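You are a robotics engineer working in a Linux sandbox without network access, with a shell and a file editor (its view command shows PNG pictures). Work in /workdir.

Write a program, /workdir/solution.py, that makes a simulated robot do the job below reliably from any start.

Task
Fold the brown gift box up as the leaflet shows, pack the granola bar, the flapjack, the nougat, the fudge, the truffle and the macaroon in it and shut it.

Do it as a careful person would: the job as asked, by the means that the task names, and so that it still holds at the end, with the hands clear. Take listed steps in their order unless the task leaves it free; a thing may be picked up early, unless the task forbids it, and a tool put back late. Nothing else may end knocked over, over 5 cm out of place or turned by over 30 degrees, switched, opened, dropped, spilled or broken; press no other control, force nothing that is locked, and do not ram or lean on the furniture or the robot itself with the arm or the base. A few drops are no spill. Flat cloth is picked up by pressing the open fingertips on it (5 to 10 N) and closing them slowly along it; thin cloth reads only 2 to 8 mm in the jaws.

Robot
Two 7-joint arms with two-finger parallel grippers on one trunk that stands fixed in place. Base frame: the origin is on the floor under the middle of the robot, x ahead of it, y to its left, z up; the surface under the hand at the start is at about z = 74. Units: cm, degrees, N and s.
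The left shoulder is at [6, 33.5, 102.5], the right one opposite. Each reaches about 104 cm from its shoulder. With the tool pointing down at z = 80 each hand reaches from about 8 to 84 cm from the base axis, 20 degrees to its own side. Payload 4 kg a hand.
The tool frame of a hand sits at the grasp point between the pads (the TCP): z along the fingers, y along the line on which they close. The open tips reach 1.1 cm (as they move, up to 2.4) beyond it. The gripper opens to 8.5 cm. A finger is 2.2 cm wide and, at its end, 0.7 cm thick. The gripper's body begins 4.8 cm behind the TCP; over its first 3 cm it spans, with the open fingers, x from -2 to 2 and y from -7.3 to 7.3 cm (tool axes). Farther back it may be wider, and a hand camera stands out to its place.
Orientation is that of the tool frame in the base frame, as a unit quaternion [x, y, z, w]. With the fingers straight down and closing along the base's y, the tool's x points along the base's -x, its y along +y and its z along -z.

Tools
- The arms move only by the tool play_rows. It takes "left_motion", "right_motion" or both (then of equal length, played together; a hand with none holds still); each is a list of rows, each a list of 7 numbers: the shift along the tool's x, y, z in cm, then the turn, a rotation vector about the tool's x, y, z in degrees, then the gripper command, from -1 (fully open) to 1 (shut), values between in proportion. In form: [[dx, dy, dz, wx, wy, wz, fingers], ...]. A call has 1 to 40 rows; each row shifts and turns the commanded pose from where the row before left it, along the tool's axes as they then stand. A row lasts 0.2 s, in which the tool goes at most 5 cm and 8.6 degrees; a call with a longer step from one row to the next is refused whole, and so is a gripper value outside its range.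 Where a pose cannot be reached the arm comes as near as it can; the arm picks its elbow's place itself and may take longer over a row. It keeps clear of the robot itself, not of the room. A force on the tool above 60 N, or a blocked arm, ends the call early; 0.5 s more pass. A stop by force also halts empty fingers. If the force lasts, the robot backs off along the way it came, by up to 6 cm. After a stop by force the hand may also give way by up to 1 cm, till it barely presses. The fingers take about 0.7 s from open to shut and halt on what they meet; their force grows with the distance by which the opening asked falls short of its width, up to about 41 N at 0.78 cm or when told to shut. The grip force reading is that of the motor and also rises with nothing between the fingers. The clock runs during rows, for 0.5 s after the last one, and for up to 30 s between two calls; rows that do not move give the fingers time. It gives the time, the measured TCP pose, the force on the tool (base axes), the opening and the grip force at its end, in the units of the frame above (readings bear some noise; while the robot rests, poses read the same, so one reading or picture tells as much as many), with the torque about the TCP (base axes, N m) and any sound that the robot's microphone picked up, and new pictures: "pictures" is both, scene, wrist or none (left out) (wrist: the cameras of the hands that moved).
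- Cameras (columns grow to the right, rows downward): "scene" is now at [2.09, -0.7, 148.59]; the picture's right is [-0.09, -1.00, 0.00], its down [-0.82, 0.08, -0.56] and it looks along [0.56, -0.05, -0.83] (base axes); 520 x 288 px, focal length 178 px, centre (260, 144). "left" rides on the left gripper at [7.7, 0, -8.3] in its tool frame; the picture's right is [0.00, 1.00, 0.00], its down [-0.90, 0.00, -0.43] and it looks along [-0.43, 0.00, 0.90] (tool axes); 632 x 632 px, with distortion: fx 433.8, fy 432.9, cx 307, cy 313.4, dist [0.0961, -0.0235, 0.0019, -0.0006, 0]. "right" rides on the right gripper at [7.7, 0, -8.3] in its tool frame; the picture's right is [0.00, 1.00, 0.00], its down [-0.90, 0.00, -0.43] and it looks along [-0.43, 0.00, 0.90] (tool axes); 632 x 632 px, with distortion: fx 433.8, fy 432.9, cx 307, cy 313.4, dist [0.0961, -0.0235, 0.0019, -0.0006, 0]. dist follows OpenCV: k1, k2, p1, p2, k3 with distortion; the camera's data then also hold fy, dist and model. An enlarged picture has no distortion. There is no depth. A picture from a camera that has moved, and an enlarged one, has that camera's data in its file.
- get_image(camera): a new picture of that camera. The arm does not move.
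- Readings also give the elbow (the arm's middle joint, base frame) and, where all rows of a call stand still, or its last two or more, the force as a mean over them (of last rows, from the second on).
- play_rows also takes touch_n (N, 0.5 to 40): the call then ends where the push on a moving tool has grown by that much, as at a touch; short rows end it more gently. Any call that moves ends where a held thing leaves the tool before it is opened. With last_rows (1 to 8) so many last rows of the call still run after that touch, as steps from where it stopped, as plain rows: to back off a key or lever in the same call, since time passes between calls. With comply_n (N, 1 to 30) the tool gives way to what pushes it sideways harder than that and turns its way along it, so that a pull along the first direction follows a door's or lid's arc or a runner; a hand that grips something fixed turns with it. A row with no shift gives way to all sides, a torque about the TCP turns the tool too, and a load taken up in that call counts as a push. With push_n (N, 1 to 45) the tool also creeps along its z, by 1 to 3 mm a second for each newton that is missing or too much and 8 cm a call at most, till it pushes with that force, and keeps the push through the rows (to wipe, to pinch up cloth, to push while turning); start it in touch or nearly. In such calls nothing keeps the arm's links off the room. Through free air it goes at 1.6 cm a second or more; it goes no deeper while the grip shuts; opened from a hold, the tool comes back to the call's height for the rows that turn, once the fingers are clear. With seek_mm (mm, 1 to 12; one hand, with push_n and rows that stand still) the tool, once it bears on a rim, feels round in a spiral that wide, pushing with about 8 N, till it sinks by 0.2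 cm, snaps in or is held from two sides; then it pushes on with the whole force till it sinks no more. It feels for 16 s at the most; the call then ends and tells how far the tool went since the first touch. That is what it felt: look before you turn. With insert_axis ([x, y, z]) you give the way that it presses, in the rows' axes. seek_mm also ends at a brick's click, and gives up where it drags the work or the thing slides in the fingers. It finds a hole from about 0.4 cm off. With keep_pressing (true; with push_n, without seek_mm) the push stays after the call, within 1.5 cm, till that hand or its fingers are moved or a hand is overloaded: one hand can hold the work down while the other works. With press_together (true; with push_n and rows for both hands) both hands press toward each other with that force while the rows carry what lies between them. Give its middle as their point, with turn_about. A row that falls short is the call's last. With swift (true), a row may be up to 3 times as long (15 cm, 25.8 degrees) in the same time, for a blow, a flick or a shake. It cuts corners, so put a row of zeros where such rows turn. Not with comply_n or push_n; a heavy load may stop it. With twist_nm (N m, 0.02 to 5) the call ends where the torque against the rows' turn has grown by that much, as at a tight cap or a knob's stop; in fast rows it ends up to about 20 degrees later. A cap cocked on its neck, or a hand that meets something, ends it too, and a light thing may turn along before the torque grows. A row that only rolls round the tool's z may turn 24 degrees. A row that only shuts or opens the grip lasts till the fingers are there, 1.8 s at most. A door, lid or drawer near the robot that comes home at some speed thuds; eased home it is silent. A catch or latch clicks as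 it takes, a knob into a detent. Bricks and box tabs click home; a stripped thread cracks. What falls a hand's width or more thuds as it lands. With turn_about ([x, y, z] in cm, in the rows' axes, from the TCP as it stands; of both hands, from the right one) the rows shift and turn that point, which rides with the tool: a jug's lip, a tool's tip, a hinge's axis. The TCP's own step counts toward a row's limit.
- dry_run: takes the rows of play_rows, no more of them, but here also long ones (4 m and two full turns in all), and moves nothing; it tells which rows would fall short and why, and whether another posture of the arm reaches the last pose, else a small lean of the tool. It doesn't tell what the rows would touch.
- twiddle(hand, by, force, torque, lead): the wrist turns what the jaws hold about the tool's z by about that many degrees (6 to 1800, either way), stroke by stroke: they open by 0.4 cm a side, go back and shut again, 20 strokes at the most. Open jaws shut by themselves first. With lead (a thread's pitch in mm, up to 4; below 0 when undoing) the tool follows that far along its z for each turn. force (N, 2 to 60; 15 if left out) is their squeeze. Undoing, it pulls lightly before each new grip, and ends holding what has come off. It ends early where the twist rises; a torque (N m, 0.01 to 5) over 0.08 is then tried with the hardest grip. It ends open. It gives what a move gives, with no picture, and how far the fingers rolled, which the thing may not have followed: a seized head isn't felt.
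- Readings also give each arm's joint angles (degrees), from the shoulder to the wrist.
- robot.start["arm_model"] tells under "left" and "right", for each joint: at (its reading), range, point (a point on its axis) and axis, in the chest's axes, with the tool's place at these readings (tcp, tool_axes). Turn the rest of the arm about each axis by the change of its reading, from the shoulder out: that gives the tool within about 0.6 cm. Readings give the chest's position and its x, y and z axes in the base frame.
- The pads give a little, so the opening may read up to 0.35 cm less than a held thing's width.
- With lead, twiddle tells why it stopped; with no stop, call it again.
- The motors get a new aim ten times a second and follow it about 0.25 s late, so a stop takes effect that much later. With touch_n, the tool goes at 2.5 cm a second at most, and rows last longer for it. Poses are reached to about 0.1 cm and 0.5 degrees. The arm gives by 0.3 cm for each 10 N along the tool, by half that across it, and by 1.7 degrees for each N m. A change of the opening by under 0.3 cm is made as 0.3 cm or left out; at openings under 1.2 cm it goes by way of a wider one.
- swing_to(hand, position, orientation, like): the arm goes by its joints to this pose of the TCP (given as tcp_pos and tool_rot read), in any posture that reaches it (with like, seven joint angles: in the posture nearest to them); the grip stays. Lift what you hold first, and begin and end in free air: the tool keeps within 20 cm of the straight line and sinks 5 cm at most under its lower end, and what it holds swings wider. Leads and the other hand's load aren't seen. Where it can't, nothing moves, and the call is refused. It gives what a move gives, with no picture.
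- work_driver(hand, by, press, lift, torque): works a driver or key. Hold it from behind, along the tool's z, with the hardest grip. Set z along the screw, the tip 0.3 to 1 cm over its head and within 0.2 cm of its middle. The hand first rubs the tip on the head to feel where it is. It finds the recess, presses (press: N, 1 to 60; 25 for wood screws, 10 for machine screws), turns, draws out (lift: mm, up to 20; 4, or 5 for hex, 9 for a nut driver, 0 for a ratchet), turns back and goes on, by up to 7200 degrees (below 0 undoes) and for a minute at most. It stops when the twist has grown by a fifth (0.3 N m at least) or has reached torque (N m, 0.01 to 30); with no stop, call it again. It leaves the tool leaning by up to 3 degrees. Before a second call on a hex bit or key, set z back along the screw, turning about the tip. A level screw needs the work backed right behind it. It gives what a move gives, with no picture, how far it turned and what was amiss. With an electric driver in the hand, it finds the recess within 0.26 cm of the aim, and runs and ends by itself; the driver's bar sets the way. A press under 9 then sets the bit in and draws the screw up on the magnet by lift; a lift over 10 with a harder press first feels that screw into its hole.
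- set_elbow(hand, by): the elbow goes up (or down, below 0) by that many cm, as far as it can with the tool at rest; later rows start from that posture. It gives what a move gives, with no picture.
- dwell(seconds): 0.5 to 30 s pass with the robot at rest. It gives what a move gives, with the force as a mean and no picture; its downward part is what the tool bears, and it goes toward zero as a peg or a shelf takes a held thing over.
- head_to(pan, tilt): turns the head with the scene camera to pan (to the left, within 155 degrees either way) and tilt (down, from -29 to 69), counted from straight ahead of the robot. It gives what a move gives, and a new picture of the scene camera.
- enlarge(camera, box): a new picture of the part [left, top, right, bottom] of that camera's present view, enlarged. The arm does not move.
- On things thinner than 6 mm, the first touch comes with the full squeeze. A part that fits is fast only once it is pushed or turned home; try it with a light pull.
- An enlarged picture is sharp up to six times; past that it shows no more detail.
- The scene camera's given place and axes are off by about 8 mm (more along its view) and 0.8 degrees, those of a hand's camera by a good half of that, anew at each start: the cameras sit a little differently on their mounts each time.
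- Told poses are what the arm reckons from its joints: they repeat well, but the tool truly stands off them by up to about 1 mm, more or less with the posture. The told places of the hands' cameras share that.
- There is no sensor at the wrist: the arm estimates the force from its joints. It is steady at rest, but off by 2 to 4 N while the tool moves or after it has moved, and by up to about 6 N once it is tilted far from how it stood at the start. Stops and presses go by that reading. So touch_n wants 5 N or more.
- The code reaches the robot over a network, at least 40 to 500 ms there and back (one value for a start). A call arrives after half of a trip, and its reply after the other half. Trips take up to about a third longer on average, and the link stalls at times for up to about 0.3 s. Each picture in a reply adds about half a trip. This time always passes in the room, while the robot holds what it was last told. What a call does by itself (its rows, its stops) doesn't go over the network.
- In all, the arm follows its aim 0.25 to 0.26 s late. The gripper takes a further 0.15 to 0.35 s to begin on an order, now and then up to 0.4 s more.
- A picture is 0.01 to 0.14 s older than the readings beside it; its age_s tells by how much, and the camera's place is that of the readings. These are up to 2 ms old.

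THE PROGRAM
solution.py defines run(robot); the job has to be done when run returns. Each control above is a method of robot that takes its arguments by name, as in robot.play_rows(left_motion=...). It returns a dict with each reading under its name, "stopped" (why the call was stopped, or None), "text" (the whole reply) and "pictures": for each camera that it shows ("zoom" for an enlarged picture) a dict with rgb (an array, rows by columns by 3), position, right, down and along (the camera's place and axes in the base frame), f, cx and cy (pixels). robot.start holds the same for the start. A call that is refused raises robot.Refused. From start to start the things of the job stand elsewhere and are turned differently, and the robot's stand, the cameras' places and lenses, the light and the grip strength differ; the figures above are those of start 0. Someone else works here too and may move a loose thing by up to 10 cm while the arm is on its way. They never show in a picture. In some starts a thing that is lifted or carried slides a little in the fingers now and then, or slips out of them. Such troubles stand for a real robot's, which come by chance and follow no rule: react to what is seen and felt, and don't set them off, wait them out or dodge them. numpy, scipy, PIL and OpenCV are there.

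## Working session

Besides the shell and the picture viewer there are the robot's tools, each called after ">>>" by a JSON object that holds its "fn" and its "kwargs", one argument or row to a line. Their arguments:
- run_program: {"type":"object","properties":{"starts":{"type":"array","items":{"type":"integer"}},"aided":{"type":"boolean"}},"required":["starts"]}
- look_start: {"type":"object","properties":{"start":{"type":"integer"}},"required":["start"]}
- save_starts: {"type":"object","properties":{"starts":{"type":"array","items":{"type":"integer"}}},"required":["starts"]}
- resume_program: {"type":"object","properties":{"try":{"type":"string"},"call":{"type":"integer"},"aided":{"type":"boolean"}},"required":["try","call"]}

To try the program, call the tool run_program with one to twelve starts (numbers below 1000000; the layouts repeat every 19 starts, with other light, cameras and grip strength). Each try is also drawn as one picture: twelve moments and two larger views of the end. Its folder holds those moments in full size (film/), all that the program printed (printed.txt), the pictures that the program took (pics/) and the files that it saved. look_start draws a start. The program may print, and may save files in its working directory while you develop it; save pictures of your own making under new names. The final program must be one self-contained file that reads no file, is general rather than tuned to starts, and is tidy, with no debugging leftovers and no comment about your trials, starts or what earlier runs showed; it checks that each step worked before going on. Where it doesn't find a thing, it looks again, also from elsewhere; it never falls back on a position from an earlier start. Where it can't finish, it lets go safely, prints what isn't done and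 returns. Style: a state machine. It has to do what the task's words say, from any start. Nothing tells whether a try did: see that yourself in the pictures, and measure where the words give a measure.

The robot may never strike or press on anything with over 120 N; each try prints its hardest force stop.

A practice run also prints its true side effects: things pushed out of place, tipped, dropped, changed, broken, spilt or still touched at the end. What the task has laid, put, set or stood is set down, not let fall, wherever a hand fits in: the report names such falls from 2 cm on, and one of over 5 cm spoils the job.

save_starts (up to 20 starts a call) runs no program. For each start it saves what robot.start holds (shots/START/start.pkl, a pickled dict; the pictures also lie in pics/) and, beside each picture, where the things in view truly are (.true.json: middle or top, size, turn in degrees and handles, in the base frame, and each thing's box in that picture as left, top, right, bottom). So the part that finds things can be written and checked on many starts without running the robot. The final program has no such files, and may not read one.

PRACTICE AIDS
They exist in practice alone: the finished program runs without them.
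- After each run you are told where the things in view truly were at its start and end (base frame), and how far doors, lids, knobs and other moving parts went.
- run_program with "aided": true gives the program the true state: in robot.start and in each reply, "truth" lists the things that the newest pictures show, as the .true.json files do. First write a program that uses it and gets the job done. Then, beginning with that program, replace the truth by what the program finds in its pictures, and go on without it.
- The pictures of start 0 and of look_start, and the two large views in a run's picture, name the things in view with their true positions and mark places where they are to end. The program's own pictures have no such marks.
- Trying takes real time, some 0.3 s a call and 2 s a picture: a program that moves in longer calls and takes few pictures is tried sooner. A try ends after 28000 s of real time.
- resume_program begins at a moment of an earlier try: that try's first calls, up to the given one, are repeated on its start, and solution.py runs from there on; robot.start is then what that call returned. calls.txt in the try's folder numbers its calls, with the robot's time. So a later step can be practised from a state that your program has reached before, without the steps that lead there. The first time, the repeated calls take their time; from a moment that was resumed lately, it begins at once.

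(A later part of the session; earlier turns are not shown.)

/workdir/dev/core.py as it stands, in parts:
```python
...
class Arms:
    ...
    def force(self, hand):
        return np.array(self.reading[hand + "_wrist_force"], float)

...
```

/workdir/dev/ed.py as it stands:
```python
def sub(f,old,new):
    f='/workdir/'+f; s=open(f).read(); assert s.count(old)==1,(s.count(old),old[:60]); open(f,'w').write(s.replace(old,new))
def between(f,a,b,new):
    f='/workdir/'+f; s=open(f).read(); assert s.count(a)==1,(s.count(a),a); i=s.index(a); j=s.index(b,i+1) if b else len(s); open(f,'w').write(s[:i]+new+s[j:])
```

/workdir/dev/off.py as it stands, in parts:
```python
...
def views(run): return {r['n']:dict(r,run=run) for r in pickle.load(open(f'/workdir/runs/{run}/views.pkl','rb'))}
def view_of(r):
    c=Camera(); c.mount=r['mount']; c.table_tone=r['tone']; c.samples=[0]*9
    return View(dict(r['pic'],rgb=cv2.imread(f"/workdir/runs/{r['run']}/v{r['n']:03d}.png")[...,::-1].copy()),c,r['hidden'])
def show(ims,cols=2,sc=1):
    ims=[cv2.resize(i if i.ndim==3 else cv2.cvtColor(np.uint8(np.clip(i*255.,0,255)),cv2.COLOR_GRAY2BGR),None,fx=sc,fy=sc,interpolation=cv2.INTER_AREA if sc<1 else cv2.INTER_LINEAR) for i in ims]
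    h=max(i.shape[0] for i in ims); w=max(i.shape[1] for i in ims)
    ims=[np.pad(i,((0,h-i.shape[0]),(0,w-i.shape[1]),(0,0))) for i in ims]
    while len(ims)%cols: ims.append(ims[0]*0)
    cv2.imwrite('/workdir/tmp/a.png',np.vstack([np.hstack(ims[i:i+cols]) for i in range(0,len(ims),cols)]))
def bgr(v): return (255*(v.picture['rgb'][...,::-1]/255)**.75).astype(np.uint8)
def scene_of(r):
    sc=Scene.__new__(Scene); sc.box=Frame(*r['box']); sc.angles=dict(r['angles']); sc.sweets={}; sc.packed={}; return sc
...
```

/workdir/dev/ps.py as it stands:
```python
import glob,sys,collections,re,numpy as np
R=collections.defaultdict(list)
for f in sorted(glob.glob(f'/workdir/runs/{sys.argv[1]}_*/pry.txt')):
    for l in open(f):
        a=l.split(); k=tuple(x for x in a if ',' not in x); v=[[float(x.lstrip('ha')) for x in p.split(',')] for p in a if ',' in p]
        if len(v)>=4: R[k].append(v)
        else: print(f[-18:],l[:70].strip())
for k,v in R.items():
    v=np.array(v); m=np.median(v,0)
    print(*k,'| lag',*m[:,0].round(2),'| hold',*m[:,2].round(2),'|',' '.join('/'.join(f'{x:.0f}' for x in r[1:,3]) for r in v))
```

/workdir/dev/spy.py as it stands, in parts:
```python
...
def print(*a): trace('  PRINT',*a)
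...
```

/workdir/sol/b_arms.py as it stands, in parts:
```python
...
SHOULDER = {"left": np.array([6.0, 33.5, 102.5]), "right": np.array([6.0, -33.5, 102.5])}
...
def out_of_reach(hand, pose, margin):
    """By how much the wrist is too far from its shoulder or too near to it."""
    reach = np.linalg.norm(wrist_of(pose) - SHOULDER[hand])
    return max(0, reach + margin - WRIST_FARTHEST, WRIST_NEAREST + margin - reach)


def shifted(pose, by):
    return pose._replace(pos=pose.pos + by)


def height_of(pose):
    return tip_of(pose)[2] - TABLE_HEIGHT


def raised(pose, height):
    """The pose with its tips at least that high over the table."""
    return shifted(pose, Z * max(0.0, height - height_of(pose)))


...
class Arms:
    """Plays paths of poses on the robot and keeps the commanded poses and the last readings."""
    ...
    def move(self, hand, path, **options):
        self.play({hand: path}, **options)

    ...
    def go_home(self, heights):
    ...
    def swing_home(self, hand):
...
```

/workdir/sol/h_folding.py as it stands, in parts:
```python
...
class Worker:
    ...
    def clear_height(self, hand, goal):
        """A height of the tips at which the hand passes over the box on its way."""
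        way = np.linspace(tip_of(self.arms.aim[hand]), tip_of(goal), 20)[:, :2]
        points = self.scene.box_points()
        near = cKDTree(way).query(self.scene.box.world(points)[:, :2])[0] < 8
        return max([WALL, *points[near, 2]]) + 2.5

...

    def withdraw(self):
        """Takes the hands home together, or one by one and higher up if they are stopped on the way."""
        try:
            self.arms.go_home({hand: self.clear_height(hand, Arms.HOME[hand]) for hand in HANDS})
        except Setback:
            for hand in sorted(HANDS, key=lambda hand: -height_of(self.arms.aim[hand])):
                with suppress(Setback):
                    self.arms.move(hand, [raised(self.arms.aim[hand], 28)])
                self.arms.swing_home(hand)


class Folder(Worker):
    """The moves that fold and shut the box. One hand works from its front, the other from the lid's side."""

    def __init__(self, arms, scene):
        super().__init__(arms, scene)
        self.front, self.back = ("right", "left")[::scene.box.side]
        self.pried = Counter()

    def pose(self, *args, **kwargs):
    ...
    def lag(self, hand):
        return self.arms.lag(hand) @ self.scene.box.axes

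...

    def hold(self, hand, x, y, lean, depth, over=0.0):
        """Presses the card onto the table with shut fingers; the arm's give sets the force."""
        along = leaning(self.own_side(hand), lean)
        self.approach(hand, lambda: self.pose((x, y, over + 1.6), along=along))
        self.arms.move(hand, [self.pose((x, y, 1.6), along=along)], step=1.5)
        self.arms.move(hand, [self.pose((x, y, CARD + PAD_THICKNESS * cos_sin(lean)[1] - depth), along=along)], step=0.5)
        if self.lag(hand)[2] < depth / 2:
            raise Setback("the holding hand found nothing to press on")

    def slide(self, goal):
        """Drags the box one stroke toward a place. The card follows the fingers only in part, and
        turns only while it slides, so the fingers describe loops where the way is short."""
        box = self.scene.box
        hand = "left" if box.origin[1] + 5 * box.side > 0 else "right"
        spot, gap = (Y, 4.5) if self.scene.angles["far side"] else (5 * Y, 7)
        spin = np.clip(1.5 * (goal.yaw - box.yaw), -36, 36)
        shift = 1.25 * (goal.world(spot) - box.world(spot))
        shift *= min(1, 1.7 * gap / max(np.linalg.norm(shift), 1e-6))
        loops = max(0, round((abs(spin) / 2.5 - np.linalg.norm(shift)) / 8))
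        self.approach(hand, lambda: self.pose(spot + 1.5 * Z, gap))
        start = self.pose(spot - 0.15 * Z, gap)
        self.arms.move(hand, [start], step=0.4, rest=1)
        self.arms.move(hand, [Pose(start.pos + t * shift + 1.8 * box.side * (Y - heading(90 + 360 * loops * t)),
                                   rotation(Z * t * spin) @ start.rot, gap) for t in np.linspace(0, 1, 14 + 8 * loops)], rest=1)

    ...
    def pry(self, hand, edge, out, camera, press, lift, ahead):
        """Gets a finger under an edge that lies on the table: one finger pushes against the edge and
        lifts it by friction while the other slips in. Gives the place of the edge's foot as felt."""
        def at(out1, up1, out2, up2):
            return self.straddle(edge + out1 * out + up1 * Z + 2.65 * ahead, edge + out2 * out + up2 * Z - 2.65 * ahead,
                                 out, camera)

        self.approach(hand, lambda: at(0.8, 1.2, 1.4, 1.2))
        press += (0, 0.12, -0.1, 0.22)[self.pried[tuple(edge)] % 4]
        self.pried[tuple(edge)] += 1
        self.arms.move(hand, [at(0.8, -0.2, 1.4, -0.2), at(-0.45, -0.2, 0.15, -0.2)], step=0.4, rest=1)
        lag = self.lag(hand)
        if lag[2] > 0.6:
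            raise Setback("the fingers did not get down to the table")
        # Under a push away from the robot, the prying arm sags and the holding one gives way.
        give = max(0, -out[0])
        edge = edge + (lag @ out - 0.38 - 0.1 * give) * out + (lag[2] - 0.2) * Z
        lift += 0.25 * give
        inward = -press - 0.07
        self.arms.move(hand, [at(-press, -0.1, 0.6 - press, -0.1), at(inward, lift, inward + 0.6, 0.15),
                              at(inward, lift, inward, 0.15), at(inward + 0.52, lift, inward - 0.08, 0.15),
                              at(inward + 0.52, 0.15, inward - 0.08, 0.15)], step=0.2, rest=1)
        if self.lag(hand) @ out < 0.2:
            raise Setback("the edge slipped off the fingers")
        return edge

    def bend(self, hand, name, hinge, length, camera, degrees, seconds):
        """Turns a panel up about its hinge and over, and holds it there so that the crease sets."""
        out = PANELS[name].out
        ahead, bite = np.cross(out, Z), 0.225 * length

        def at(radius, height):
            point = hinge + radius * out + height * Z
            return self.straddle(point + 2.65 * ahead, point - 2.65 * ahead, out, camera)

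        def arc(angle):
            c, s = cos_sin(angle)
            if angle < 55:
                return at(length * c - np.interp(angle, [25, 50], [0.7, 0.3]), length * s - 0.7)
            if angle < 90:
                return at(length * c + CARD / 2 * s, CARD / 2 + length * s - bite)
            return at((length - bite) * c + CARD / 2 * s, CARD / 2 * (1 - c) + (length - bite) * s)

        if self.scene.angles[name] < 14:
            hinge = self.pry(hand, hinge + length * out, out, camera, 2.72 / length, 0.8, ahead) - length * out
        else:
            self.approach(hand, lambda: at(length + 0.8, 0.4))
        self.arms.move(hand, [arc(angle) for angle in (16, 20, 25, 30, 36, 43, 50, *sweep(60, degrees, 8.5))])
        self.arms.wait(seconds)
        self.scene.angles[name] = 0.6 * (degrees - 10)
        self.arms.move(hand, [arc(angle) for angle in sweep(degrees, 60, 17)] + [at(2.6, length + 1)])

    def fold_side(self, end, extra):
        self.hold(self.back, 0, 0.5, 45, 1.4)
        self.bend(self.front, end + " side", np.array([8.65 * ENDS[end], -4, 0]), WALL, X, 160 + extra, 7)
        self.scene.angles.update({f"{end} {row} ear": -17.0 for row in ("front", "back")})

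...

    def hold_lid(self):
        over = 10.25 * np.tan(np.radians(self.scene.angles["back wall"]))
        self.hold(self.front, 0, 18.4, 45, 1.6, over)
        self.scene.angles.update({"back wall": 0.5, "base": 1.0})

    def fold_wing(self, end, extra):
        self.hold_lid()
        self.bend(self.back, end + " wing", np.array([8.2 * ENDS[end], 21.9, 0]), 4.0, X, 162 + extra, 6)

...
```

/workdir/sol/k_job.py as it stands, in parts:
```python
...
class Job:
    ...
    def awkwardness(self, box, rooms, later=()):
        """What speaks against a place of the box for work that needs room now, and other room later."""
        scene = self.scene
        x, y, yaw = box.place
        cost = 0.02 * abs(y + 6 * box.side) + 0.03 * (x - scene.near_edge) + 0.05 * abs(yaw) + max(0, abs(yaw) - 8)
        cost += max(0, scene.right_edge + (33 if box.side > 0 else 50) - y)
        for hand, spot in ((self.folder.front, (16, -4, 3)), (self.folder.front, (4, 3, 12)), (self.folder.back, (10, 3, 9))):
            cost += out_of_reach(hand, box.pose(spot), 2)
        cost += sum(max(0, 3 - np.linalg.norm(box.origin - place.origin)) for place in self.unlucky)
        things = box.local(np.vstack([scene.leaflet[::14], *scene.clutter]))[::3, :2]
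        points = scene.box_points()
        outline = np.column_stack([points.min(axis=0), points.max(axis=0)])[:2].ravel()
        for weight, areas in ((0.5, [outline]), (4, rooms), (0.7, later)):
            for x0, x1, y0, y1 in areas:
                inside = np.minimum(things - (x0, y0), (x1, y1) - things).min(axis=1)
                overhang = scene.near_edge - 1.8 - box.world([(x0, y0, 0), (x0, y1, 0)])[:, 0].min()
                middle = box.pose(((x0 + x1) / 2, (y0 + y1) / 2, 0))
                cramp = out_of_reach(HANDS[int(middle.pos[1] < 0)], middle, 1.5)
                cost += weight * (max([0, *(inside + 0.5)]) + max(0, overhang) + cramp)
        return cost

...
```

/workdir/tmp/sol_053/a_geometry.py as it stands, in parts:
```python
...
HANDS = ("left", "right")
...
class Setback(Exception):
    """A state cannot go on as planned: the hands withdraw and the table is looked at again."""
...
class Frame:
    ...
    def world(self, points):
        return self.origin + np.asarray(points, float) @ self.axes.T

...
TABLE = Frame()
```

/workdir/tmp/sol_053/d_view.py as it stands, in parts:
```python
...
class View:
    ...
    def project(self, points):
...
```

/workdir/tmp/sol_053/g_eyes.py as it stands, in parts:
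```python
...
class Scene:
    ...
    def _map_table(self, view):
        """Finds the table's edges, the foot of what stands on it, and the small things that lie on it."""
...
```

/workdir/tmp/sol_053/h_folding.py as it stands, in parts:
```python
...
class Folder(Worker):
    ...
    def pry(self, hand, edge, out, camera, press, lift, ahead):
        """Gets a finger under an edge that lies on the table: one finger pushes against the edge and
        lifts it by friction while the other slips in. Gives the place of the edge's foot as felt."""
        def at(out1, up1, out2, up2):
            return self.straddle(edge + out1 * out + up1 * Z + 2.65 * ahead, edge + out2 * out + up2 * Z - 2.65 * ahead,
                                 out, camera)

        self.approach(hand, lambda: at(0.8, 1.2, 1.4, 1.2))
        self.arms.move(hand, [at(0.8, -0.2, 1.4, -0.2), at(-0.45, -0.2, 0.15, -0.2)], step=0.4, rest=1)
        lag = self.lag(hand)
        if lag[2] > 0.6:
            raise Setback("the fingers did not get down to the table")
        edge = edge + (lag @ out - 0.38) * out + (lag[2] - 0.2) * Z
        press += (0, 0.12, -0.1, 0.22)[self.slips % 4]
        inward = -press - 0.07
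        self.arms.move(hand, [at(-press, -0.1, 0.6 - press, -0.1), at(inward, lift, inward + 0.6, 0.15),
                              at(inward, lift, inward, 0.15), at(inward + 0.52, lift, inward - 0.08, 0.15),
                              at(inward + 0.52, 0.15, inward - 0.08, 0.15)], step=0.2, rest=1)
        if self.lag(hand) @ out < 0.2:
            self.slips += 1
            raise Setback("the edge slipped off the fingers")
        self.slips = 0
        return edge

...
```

```bash
cd /workdir; for s in 44 45 42; do echo $s; grep -E 'a-?[01] .*a-?[01] .*a-?[01] ' runs/055_start$s/pry.txt | head -7; done; grep confirm runs/055_start44/moves.txt | sed -n '4~2p' | head -14| cut -c1-60;  grep confirm runs/055_start45/moves.txt | tail -24 | sed -n '1~2p' | cut -c1-60; grep -h see runs/055_start45/log.txt | head -12 | cut -c1-34;  grep -h see runs/054_start73/log.txt | head -14 | cut -c1-34
```

```text
44
side 0 0 0.8 0.36,+0.24,h+0.01,a0 0.05,+0.00,h+0.05,a1 0.40,+0.00,h+0.09,a-0 0.16,-0.02,h+0.10,a1
side 0.45 0 0.8 0.37,+0.23,h-0.01,a0 0.14,-0.01,h-0.01,a1 0.41,+0.04,h+0.01,a-0 0.15,-0.06,h+0.01,a0
side 0.45 0.12 1.0 0.41,+0.24,h-0.01,a0 0.11,-0.05,h-0.01,a0 0.15,+0.11,h-0.01,a-0 0.13,-0.03,h-0.01,a1
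side 0 0 0.8 0.45,+0.25,h+0.02,a0 0.18,-0.07,h+0.05,a1 0.33,+0.00,h+0.10,a-0 0.15,-0.03,h+0.14,a0
wing 0 0 0.8 0.34,+0.22,h+0.00,a0 -0.00,-0.03,h+0.13,a1 0.04,+0.12,h+0.14,a0 -0.01,+0.03,h+0.15,a0
45
wing 0 0 0.8 0.90,+0.06,h+0.00,a0 0.66,-0.10,h+0.00,a0 0.11,+0.02,h+0.17,a0 0.18,-0.12,h+0.21,a6
wing 0.45 0 0.8 1.08,+0.05,h-0.01,a0 0.68,-0.09,h-0.01,a0 0.11,+0.05,h+0.02,a0 0.23,-0.06,h+0.02,a6
wing 0.45 0.12 0.8 1.03,+0.04,h-0.02,a0 0.80,-0.10,h-0.02,a0 0.15,+0.11,h+0.09,a0 0.21,-0.04,h+0.09,a4
wing 0.45 0.12 0.65 0.98,+0.06,h-0.01,a0 0.80,-0.09,h-0.01,a0 0.24,+0.10,h+0.10,a0 0.26,-0.11,h+0.10,a5
wing 0.7 0.2 0.8 1.01,+0.12,h-0.03,a0 0.88,-0.10,h-0.03,a0 0.17,+0.09,h+0.12,a0 0.16,-0.02,h+0.12,a3
wing 0.45 0.12 1.0 0.80,+0.04,h-0.01,a0 0.78,-0.11,h-0.01,a0 -0.05,+0.28,h+0.11,a-0 -0.15,+0.05,h+0.11,a0
wing 0 0 0.8 0.77,+0.07,h+0.00,a0 0.65,-0.10,h+0.00,a0 0.07,+0.12,h+0.23,a0 0.25,-0.08,h+0.25,a5
42
wing 0 0 0.8 0.97,+0.00,h+0.01,a0 0.69,-0.11,h+0.01,a0 1.30,-0.06,h+0.01,a0 0.08,-0.04,h+0.03,a0
wing 0.45 0 0.8 1.02,+0.01,h-0.01,a0 0.70,-0.10,h-0.01,a0 1.30,-0.08,h-0.01,a0 -0.05,-0.02,h+0.00,a0
wing 0.45 0.12 0.8 0.95,-0.02,h-0.01,a0 0.77,-0.11,h-0.01,a0 0.22,+0.08,h+0.09,a0 0.23,-0.12,h+0.09,a4
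wing 0.45 0.12 0.65 0.93,+0.02,h-0.01,a0 0.78,-0.13,h-0.01,a0 1.38,-0.07,h-0.02,a0 -0.08,+0.03,h+0.06,a0
wing 0.7 0.2 0.8 0.90,+0.04,h-0.02,a0 0.85,-0.12,h-0.02,a0 -0.04,+0.24,h-0.01,a-0 -0.06,+0.01,h-0.01,a0
wing 0.45 0.12 1.0 0.65,+0.05,h-0.01,a0 0.73,-0.05,h-0.01,a0 -0.05,+0.26,h+0.14,a-0 -0.10,+0.03,h+0.14,a0
wing 0 0 0.8 0.57,+0.06,h+0.00,a0 0.64,-0.08,h+0.00,a0 -0.02,+0.24,h+0.24,a-0 -0.12,+0.08,h+0.25,a0
   confirm 62 [44.1  2.9  0.1] err [-0.03 -0.11  0.02] ffe=-
   confirm 77 [44.2  3.  -0.1] err [ 0.01 -0.1  -0.09] ffe=-
   confirm 92 [44.2  3.  -0.3] err [-0.02 -0.12 -0.18] ffe=-
   confirm 107 [44.1  3.  -0.6] err [-0.01 -0.13 -0.16] ffe=
   confirm 122 [44.   3.  -0.7] err [-0.01 -0.1  -0.16] ffe=
   confirm 137 [43.7  3.  -0.8] err [-0.02 -0.1  -0.09] ffe=
   confirm 152 [43.6  3.  -0.8] err [-0.02 -0.1  -0.08] ffe=
   confirm 167 [43.7  3.1 -1.1] err [-0.01 -0.1   0.  ] ffe=
   confirm 182 [43.6  3.1 -1.3] err [-0.01 -0.09  0.01] ffe=
   confirm 197 [43.5  3.1 -1.9] err [-0.02 -0.1  -0.07] ffe=
   confirm 212 [43.6  3.2 -2.6] err [-0.02 -0.1  -0.04] ffe=
   confirm 227 [43.3  3.2 -3.2] err [-0.02 -0.11 -0.1 ] fs=8
   confirm 247 [43.3  3.3 -3.7] err [-0.04 -0.11 -0.08] fs=9
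   confirm 262 [43.3  3.2 -3.4] err [-0.05 -0.1  -0.06] fs=9
   confirm 313 [44.5 -9.8 12. ] err [0.23 0.03 0.42] fs=96/8
   confirm 328 [44.7 -9.8 11.8] err [0.28 0.04 0.45] fs=99/8
   confirm 343 [44.7 -9.8 11.8] err [0.26 0.03 0.35] fs=97/8
   confirm 358 [44.6 -9.9 11.9] err [0.29 0.01 0.39] fs=97/8
   confirm 373 [44.7 -9.8 11.9] err [0.26 0.04 0.4 ] fs=97/8
   confirm 388 [44.5 -9.9 11.9] err [0.27 0.03 0.43] fs=97/8
   confirm 403 [ 44.5 -10.   11.9] err [0.27 0.03 0.38] fs=9
   confirm 418 [44.6 -9.9 11.7] err [0.3  0.03 0.53] fs=99/8
   confirm 433 [44.4 -9.8 10.8] err [0.27 0.04 0.44] fs=96/8
   confirm 448 [44.1 -9.9 10. ] err [0.3  0.03 0.46] fs=97/8
   confirm 463 [43.8 -9.9  9.3] err [0.28 0.03 0.3 ] fs=96/8
   confirm 478 [ 43.7 -10.    9.5] err [0.31 0.02 0.41] fs=9
   see 8 [ 41.4 -14.1  20. ] err [
   see 17 [ 43.1 -10.2   6.9] err 
   see 41 [45.  -9.4  8.7] err [0.
   see 49 [44.3 -8.5  6.5] err [0.
   see 57 [44.3 -8.5  6.3] err [0.
   see 65 [44.3 -8.4  6. ] err [0.
   see 74 [44.3 -8.2  6. ] err [0.
   see 82 [44.3 -8.2  5.9] err [0.
   see 90 [44.3 -8.2  5.9] err [0.
   see 98 [44.2 -8.2  5.8] err [0.
   see 106 [44.2 -8.2  5.8] err [0
   see 123 [44.2 -8.4  5.2] err [0
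   see 8 [43.7  6.   9.7] err [ 0.
   see 16 [45.4 12.   3.1] err [ 0
   see 24 [45.2 12.   2.9] err [ 0
   see 32 [45.1 12.   2.8] err [ 0
   see 40 [45.1 12.   2.8] err [ 0
   see 49 [45.  12.   2.8] err [ 0
   see 57 [45.  12.   2.7] err [ 0
   see 65 [45.  12.   2.7] err [ 0
   see 73 [45.  12.   2.6] err [ 0
   see 97 [44.6 13.2  3.4] err [0.
   see 105 [45.2 12.2  1.1] err [ 
   see 122 [45.1 12.2  0.3] err [0
   see 139 [45.4 12.2  1.1] err [-
   see 161 [45.5 12.3  1.1] err [0
```

```bash
cd /workdir; python3 - <<'E'
exec(open('/workdir/dev/off.py').read())
ims=[]
for run in ('055_start45','055_start42','054_start45','054_start42'):
    V=views(run); R=[v for v in V.values() if 'overview' in v['who'] and 'survey' in v['who']]; o=[]
    for r in R[:2]+R[-3:]:
        sc=scene_of(r); sc._map_table(view_of(r)); o.append(round(sc.near_edge,1))
    print(run,o)
    if run[:3]=='055':
        r=[v for v in V.values() if 'steps' in v['who'] and 'confirm' in v['who']][-20]; v=view_of(r); im=cv2.resize(bgr(v),None,fx=2,fy=2)
        for x,c in ((sc.near_edge,(0,0,255)),):
            for p in v.project(TABLE.world([(x,y,0) for y in range(-40,40,2)])): cv2.circle(im,np.int32(p*2+1),1,c,-1)
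        ims.append(im[250:]); print(np.round(r['box'],1))
show(ims,1)
E
```

```text
055_start45 [np.float64(25.6), np.float64(25.6), np.float64(27.4), np.float64(27.4), np.float64(27.4)]
[44.7 -9.7 11.7  1. ]
055_start42 [np.float64(32.5), np.float64(32.5), np.float64(32.2), np.float64(32.2), np.float64(32.2)]
[48.8  3.5 -8.9 -1. ]
054_start45 [np.float64(25.6), np.float64(25.9), np.float64(27.4), np.float64(27.4), np.float64(27.4)]
054_start42 [np.float64(32.5), np.float64(32.5), np.float64(32.2), np.float64(32.2), np.float64(31.9)]
```

View /workdir/tmp/a.png

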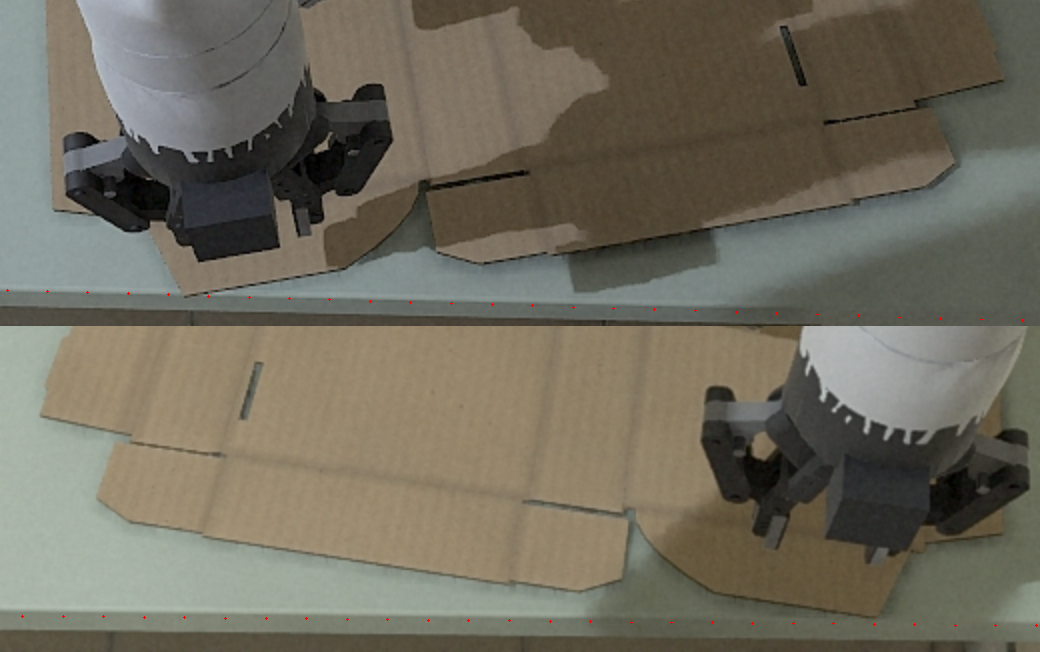

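```bash
cd /workdir; python3 - <<'E'
exec(open('dev/ed.py').read())
f='sol/h_folding.py'
sub(f,'''        # Under a push away from the robot, the prying arm sags and the holding one gives way.
        give = max(0, -out[0])
        edge = edge + (lag @ out - 0.38 - 0.1 * give) * out + (lag[2] - 0.2) * Z
        lift += 0.25 * give
''','''        edge = edge + (lag @ out - 0.38) * out + (lag[2] - 0.2) * Z
''')
sub(f,'''    def hold(self, hand, x, y, lean, depth, over=0.0):
        """Presses the card onto the table with shut fingers; the arm's give sets the force."""''',
'''    def hold(self, hand, x, y, lean, depth, over=0.0, braced=False):
        """Presses the card onto the table with shut fingers; the arm's give sets the force. That also
        pushes the card away from the robot, so a further push that way has to be braced against."""''')
sub(f,'''            raise Setback("the holding hand found nothing to press on")
''','''            raise Setback("the holding hand found nothing to press on")
        if braced:
            self.arms.move(hand, [shifted(self.arms.aim[hand], -0.65 * X)], step=0.3)
''')
sub(f,'''            hinge = self.pry(hand, hinge + length * out, out, camera, 2.72 / length, 0.8, ahead) - length * out''',
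'''            press = 0.78 if out[0] < 0 else 2.72 / length
            hinge = self.pry(hand, hinge + length * out, out, camera, press, 0.8, ahead) - length * out''')
sub(f,'self.hold(self.back, 0, 0.5, 45, 1.4)','self.hold(self.back, 0, 0.5, 45, 1.4, braced=end == "near")')
sub(f,'def hold_lid(self):','def hold_lid(self, braced=False):')
sub(f,'45, 1.6, over)','45, 1.6, over, braced)')
sub(f,'''        self.hold_lid()
        self.bend(self.back, end''','''        self.hold_lid(braced=end == "near")
        self.bend(self.back, end''')
sub(f,'loops = max(0, round((abs(spin) / 2.5 - np.linalg.norm(shift)) / 8))','loops = max(0, round(0.4 + (abs(spin) / 2.5 - np.linalg.norm(shift)) / 8))')
between(f,'    def withdraw(self):','class Folder','''    def withdraw(self):
        """Takes the hands home together; but one by one and higher up if they are stopped on the way,
        or if the right elbow has swung out toward the wall."""
        with suppress(Setback):
            if self.arms.reading["right_elbow"][1] > SHOULDER["right"][1] + 2:
                return self.arms.go_home({hand: self.clear_height(hand, Arms.HOME[hand]) for hand in HANDS})
        for hand in sorted(HANDS, key=lambda hand: -height_of(self.arms.aim[hand])):
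            with suppress(Setback):
                self.arms.move(hand, [raised(self.arms.aim[hand], 28)])
            self.arms.swing_home(hand)


''')
f='sol/k_job.py'
sub(f,'scene.near_edge - 1.8 -','scene.near_edge - 1.4 -')
sub(f,'''                middle = box.pose(((x0 + x1) / 2, (y0 + y1) / 2, 0))
                cramp = out_of_reach(HANDS[int(middle.pos[1] < 0)], middle, 1.5)
''','''                cramp = max(out_of_reach(HANDS[int(pose.pos[1] < 0)], pose, 1.5)
                            for pose in (box.pose(((x0 + x1) / 2, y, 0)) for y in (y0, y0 + 4)))
''')
E
grep -n "for weight" -B3 -A9 sol/k_job.py
```

```text
111-        things = box.local(np.vstack([scene.leaflet[::14], *scene.clutter]))[::3, :2]
112-        points = scene.box_points()
113-        outline = np.column_stack([points.min(axis=0), points.max(axis=0)])[:2].ravel()
114:        for weight, areas in ((0.5, [outline]), (4, rooms), (0.7, later)):
115-            for x0, x1, y0, y1 in areas:
116-                inside = np.minimum(things - (x0, y0), (x1, y1) - things).min(axis=1)
117-                overhang = scene.near_edge - 1.4 - box.world([(x0, y0, 0), (x0, y1, 0)])[:, 0].min()
118-                cramp = max(out_of_reach(HANDS[int(pose.pos[1] < 0)], pose, 1.5)
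119-                            for pose in (box.pose(((x0 + x1) / 2, y, 0)) for y in (y0, y0 + 4)))
120-                cost += weight * (max([0, *(inside + 0.5)]) + max(0, overhang) + cramp)
121-        return cost
122-
123-    def better_place(self, rooms, later):
```

```bash
cd /workdir; dev/mk
```

```text
(no output)
```

>>> {"fn": "run_program", "kwargs": {
  "starts": [42,44,45,57,69,40,59,73,49,60,62,65],
  "aided": true
}}

```text
start 42: the program ran to its end; ended at 817 s after 418 calls; force stops 0; side effects: none; picture: runs/056_start42/film.png
truly, at the start (base frame, cm): brown gift box middle [47.1, -8.3, 74.1], turned 157.0 degrees; granola bar middle [58.8, 11.8, 74.8], turned -86.0 degrees; brown gift box inside top [47.1, -8.4, 74.3], turned 157.0 degrees; flapjack middle [73.7, 13.1, 74.9], turned -173.0 degrees; nougat middle [75.3, 19.7, 75.0], turned -87.0 degrees; fudge middle [77.3, -14.9, 75.0], turned 88.0 degrees; truffle middle [69.5, -22.2, 75.1], turned 122.0 degrees; macaroon middle [74.5, -6.3, 75.1], turned -172.0 degrees; brown gift box left back ear middle [53.2, -22.3, 74.1], turned to 0.0 degrees (shut 90.0, open 0.0); brown gift box left lid wing middle [48.2, -31.5, 74.1], turned to 0.0 degrees (shut 90.0, open 0.0); brown gift box back wall middle [43.0, -18.0, 74.1], turned to -0.0 degrees (shut 90.0, open 0.0); brown gift box lid middle [39.0, -27.3, 74.1], turned to -0.0 degrees (shut 90.0, open 0.0); brown gift box inner wall middle [53.4, 6.4, 74.1], turned to -0.0 degrees (shut 90.0, open 0.0); brown gift box right front ear middle [41.2, 5.9, 74.1], turned to -0.0 degrees (shut 90.0, open 0.0); brown gift box wall top middle [52.4, 4.0, 74.1], turned to -0.0 degrees (shut 90.0, open 0.0); brown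 gift box left side middle [57.3, -12.6, 74.1], turned to -0.0 degrees (shut 90.0, open 0.0)
truly, at the end (base frame, cm): brown gift box middle [49.4, 2.7, 74.1], turned 179.0 degrees; granola bar middle [45.8, 2.6, 75.1], turned -92.0 degrees; brown gift box inside top [49.4, 2.6, 74.3], turned 179.0 degrees; flapjack middle [52.1, -1.8, 75.2], turned 178.0 degrees; nougat middle [52.8, 2.6, 75.3], turned -92.0 degrees; fudge middle [46.6, -2.1, 75.3], turned 178.0 degrees; truffle middle [46.8, 6.4, 75.4], turned -149.0 degrees; macaroon middle [52.7, 6.6, 75.4], turned -141.0 degrees; brown gift box wall top middle [49.6, 10.6, 79.0], turned to 80.4 degrees (shut 90.0, open 0.0); brown gift box back wall middle [49.2, -5.4, 76.6], turned to 89.7 degrees (shut 90.0, open 0.0); brown gift box right back ear middle [43.2, -5.0, 76.6], turned to 89.6 degrees (shut 90.0, open 0.0); brown gift box front wall middle [49.6, 10.9, 76.6], turned to 89.5 degrees (shut 90.0, open 0.0); brown gift box left back ear middle [55.2, -5.3, 76.6], turned to 89.6 degrees (shut 90.0, open 0.0); brown gift box inner wall middle [49.6, 10.2, 76.7], turned to 98.7 degrees (shut 90.0, open 0.0); brown gift box lid flap middle [49.6, 9.8, 77.0], turned to 89.8 degrees (shut 90.0, open 0.0); brown gift box lid middle [49.4, 2.2, 78.9], turned to 90.3 degrees (shut 90.0, open 0.0)
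truly, parts that move: brown gift box left back ear turns from 90 (shut) to 0 (open) degrees: 0 at the start, -25.2 to 148.8 on the way, 89.6 at the end; brown gift box left lid wing turns from 90 (shut) to 0 (open) degrees: 0 at the start, 0 to 157.4 on the way, 92.7 at the end; brown gift box back wall turns from 90 (shut) to 0 (open) degrees: -0 at the start, -0 to 90.5 on the way, 89.7 at the end; brown gift box lid turns from 90 (shut) to 0 (open) degrees: -0 at the start, -0.7 to 90.3 on the way, 90.3 at the end; brown gift box inner wall turns from 90 (shut) to 0 (open) degrees: -0 at the start, -0 to 117.1 on the way, 98.7 at the end; brown gift box right front ear turns from 90 (shut) to 0 (open) degrees: -0 at the start, -46.7 to 154.1 on the way, 89.6 at the end; brown gift box wall top turns from 90 (shut) to 0 (open) degrees: -0 at the start, -0 to 80.6 on the way, 80.4 at the end; brown gift box left side turns from 90 (shut) to 0 (open) degrees: -0 at the start, -0 to 145.2 on the way, 89.1 at the end

start 44: the program ran to its end; ended at 828 s after 406 calls; force stops 0; side effects: none; picture: runs/056_start44/film.png
truly, at the start (base frame, cm): brown gift box middle [47.1, -5.9, 74.1], turned 164.0 degrees; granola bar middle [68.5, -3.0, 74.8], turned -62.0 degrees; brown gift box inside top [47.0, -6.1, 74.3], turned 164.0 degrees; flapjack middle [62.6, 14.0, 74.9], turned 39.0 degrees; nougat middle [62.9, -19.8, 75.0], turned 129.0 degrees; fudge middle [71.3, -19.9, 75.0], turned -169.0 degrees; truffle middle [69.4, -33.7, 75.1], turned -162.0 degrees; macaroon middle [65.2, -27.1, 75.1], turned -9.0 degrees; brown gift box inner wall middle [51.4, 9.5, 74.1], turned to 0.0 degrees (shut 90.0, open 0.0); brown gift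 box wall top middle [50.6, 6.9, 74.1], turned to -0.0 degrees (shut 90.0, open 0.0); brown gift box front wall middle [49.9, 4.2, 74.1], turned to -0.0 degrees (shut 90.0, open 0.0); brown gift box right front ear middle [39.3, 7.4, 74.1], turned to -0.0 degrees (shut 90.0, open 0.0); brown gift box left front ear middle [60.6, 1.4, 74.1], turned to -0.0 degrees (shut 90.0, open 0.0); brown gift box left lid wing middle [51.1, -28.8, 74.1], turned to 0.0 degrees (shut 90.0, open 0.0); brown gift box lid middle [41.5, -25.8, 74.1], turned to 0.0 degrees (shut 90.0, open 0.0); brown gift box left back ear middle [54.9, -19.0, 74.1], turned to 0.0 degrees (shut 90.0, open 0.0)
truly, at the end (base frame, cm): brown gift box middle [44.6, 3.1, 74.1], turned 179.0 degrees; granola bar middle [41.2, 3.2, 75.1], turned -92.0 degrees; brown gift box inside top [44.6, 2.9, 74.3], turned 179.0 degrees; flapjack middle [47.3, -1.3, 75.2], turned -2.0 degrees; nougat middle [48.2, 3.2, 75.3], turned 88.0 degrees; fudge middle [41.6, -1.6, 75.3], turned -92.0 degrees; truffle middle [41.7, 7.1, 75.4], turned -75.0 degrees; macaroon middle [47.6, 7.2, 75.4], turned 49.0 degrees; brown gift box wall top middle [44.8, 11.0, 79.0], turned to 80.2 degrees (shut 90.0, open 0.0); brown gift box back wall middle [44.4, -5.1, 76.6], turned to 88.1 degrees (shut 90.0, open 0.0); brown gift box front wall middle [44.8, 11.3, 76.6], turned to 89.5 degrees (shut 90.0, open 0.0); brown gift box left back ear middle [50.4, -4.9, 76.6], turned to 89.4 degrees (shut 90.0, open 0.0); brown gift box inner wall middle [44.8, 10.6, 76.7], turned to 98.8 degrees (shut 90.0, open 0.0); brown gift box right back ear middle [38.5, -4.6, 76.6], turned to 89.8 degrees (shut 90.0, open 0.0); brown gift box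 lid flap middle [44.8, 10.2, 77.0], turned to 88.0 degrees (shut 90.0, open 0.0); brown gift box lid middle [44.6, 2.5, 79.0], turned to 91.8 degrees (shut 90.0, open 0.0)
truly, parts that move: brown gift box inner wall turns from 90 (shut) to 0 (open) degrees: 0 at the start, 0 to 120.5 on the way, 98.8 at the end; brown gift box wall top turns from 90 (shut) to 0 (open) degrees: -0 at the start, -0 to 80.5 on the way, 80.2 at the end; brown gift box front wall turns from 90 (shut) to 0 (open) degrees: -0 at the start, -0 to 91.7 on the way, 89.5 at the end; brown gift box right front ear turns from 90 (shut) to 0 (open) degrees: -0 at the start, -47.2 to 153.7 on the way, 89.6 at the end; brown gift box left front ear turns from 90 (shut) to 0 (open) degrees: -0 at the start, -27.9 to 149.6 on the way, 89.6 at the end; brown gift box left lid wing turns from 90 (shut) to 0 (open) degrees: 0 at the start, 0 to 158.6 on the way, 93.6 at the end; brown gift box lid turns from 90 (shut) to 0 (open) degrees: 0 at the start, -0.8 to 91.8 on the way, 91.8 at the end; brown gift box left back ear turns from 90 (shut) to 0 (open) degrees: 0 at the start, -27.9 to 148.2 on the way, 89.4 at the end

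start 45: the program ran to its end; ended at 878 s after 431 calls; force stops 0; side effects: none; picture: runs/056_start45/film.png
truly, at the start (base frame, cm): brown gift box middle [43.5, -13.4, 74.1], turned 21.0 degrees; granola bar middle [61.6, 13.8, 74.8], turned 173.0 degrees; brown gift box inside top [43.4, -13.2, 74.3], turned 21.0 degrees; flapjack middle [70.0, 8.1, 74.9], turned -94.0 degrees; nougat middle [67.0, -21.6, 75.0], turned -147.0 degrees; fudge middle [72.2, -28.0, 75.0], turned 168.0 degrees; truffle middle [67.6, -40.1, 75.1], turned -121.0 degrees; macaroon middle [60.4, -5.7, 75.1], turned 63.0 degrees; brown gift box right lid wing middle [45.2, 9.8, 74.1], turned to 0.0 degrees (shut 90.0, open 0.0); brown gift box right back ear middle [49.9, 0.4, 74.1], turned to 0.0 degrees (shut 90.0, open 0.0); brown gift box inner wall middle [49.3, -28.3, 74.1], turned to 0.0 degrees (shut 90.0, open 0.0); brown gift box wall top middle [48.3, -25.8, 74.1], turned to -0.0 degrees (shut 90.0, open 0.0); brown gift box lid middle [36.0, 5.8, 74.1], turned to -0.0 degrees (shut 90.0, open 0.0); brown gift box lid flap middle [32.5, 14.8, 74.1], turned to 0.0 degrees (shut 90.0, open 0.0); brown gift box front wall middle [47.3, -23.2, 74.1], turned to -0.0 degrees (shut 90.0, open 0.0); brown gift box back wall middle [39.6, -3.5, 74.1], turned to -0.0 degrees (shut 90.0, open 0.0)
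truly, at the end (base frame, cm): brown gift box middle [45.5, 5.8, 74.1], turned -1.0 degrees; granola bar middle [42.1, 5.7, 75.1], turned -91.0 degrees; brown gift box inside top [45.5, 6.0, 74.3], turned -1.0 degrees; flapjack middle [48.6, 10.1, 75.2], turned 179.0 degrees; nougat middle [49.0, 5.5, 75.3], turned -91.0 degrees; fudge middle [42.4, 10.3, 75.3], turned -91.0 degrees; truffle middle [42.4, 1.4, 75.4], turned -36.0 degrees; macaroon middle [48.2, 1.4, 75.4], turned 92.0 degrees; brown gift box back wall middle [45.7, 14.0, 76.6], turned to 88.6 degrees (shut 90.0, open 0.0); brown gift box left back ear middle [39.7, 13.8, 76.6], turned to 89.5 degrees (shut 90.0, open 0.0); brown gift box right back ear middle [51.6, 13.5, 76.6], turned to 89.5 degrees (shut 90.0, open 0.0); brown gift box wall top middle [45.3, -2.1, 79.0], turned to 82.6 degrees (shut 90.0, open 0.0); brown gift box front wall middle [45.2, -2.4, 76.6], turned to 89.4 degrees (shut 90.0, open 0.0); brown gift box inner wall middle [45.3, -1.7, 76.7], turned to 96.5 degrees (shut 90.0, open 0.0); brown gift box lid flap middle [45.3, -1.3, 77.0], turned to 88.6 degrees (shut 90.0, open 0.0); brown gift box right front ear middle [51.0, -2.2, 76.6], turned to 89.6 degrees (shut 90.0, open 0.0)
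truly, parts that move: brown gift box right lid wing turns from 90 (shut) to 0 (open) degrees: 0 at the start, 0 to 155.5 on the way, 91.6 at the end; brown gift box right back ear turns from 90 (shut) to 0 (open) degrees: 0 at the start, -27.9 to 150.8 on the way, 89.5 at the end; brown gift box inner wall turns from 90 (shut) to 0 (open) degrees: 0 at the start, 0 to 122 on the way, 96.5 at the end; brown gift box wall top turns from 90 (shut) to 0 (open) degrees: -0 at the start, -0 to 82.7 on the way, 82.6 at the end; brown gift box lid turns from 90 (shut) to 0 (open) degrees: -0 at the start, -1.2 to 91.3 on the way, 91.3 at the end; brown gift box lid flap turns from 90 (shut) to 0 (open) degrees: 0 at the start, 0 to 116.1 on the way, 88.6 at the end; brown gift box front wall turns from 90 (shut) to 0 (open) degrees: -0 at the start, -0 to 91.6 on the way, 89.4 at the end; brown gift box back wall turns from 90 (shut) to 0 (open) degrees: -0 at the start, -0 to 90.5 on the way, 88.6 at the end

start 57: the program ran to its end; ended at 808 s after 407 calls; force stops 0; side effects: none; picture: runs/056_start57/film.png
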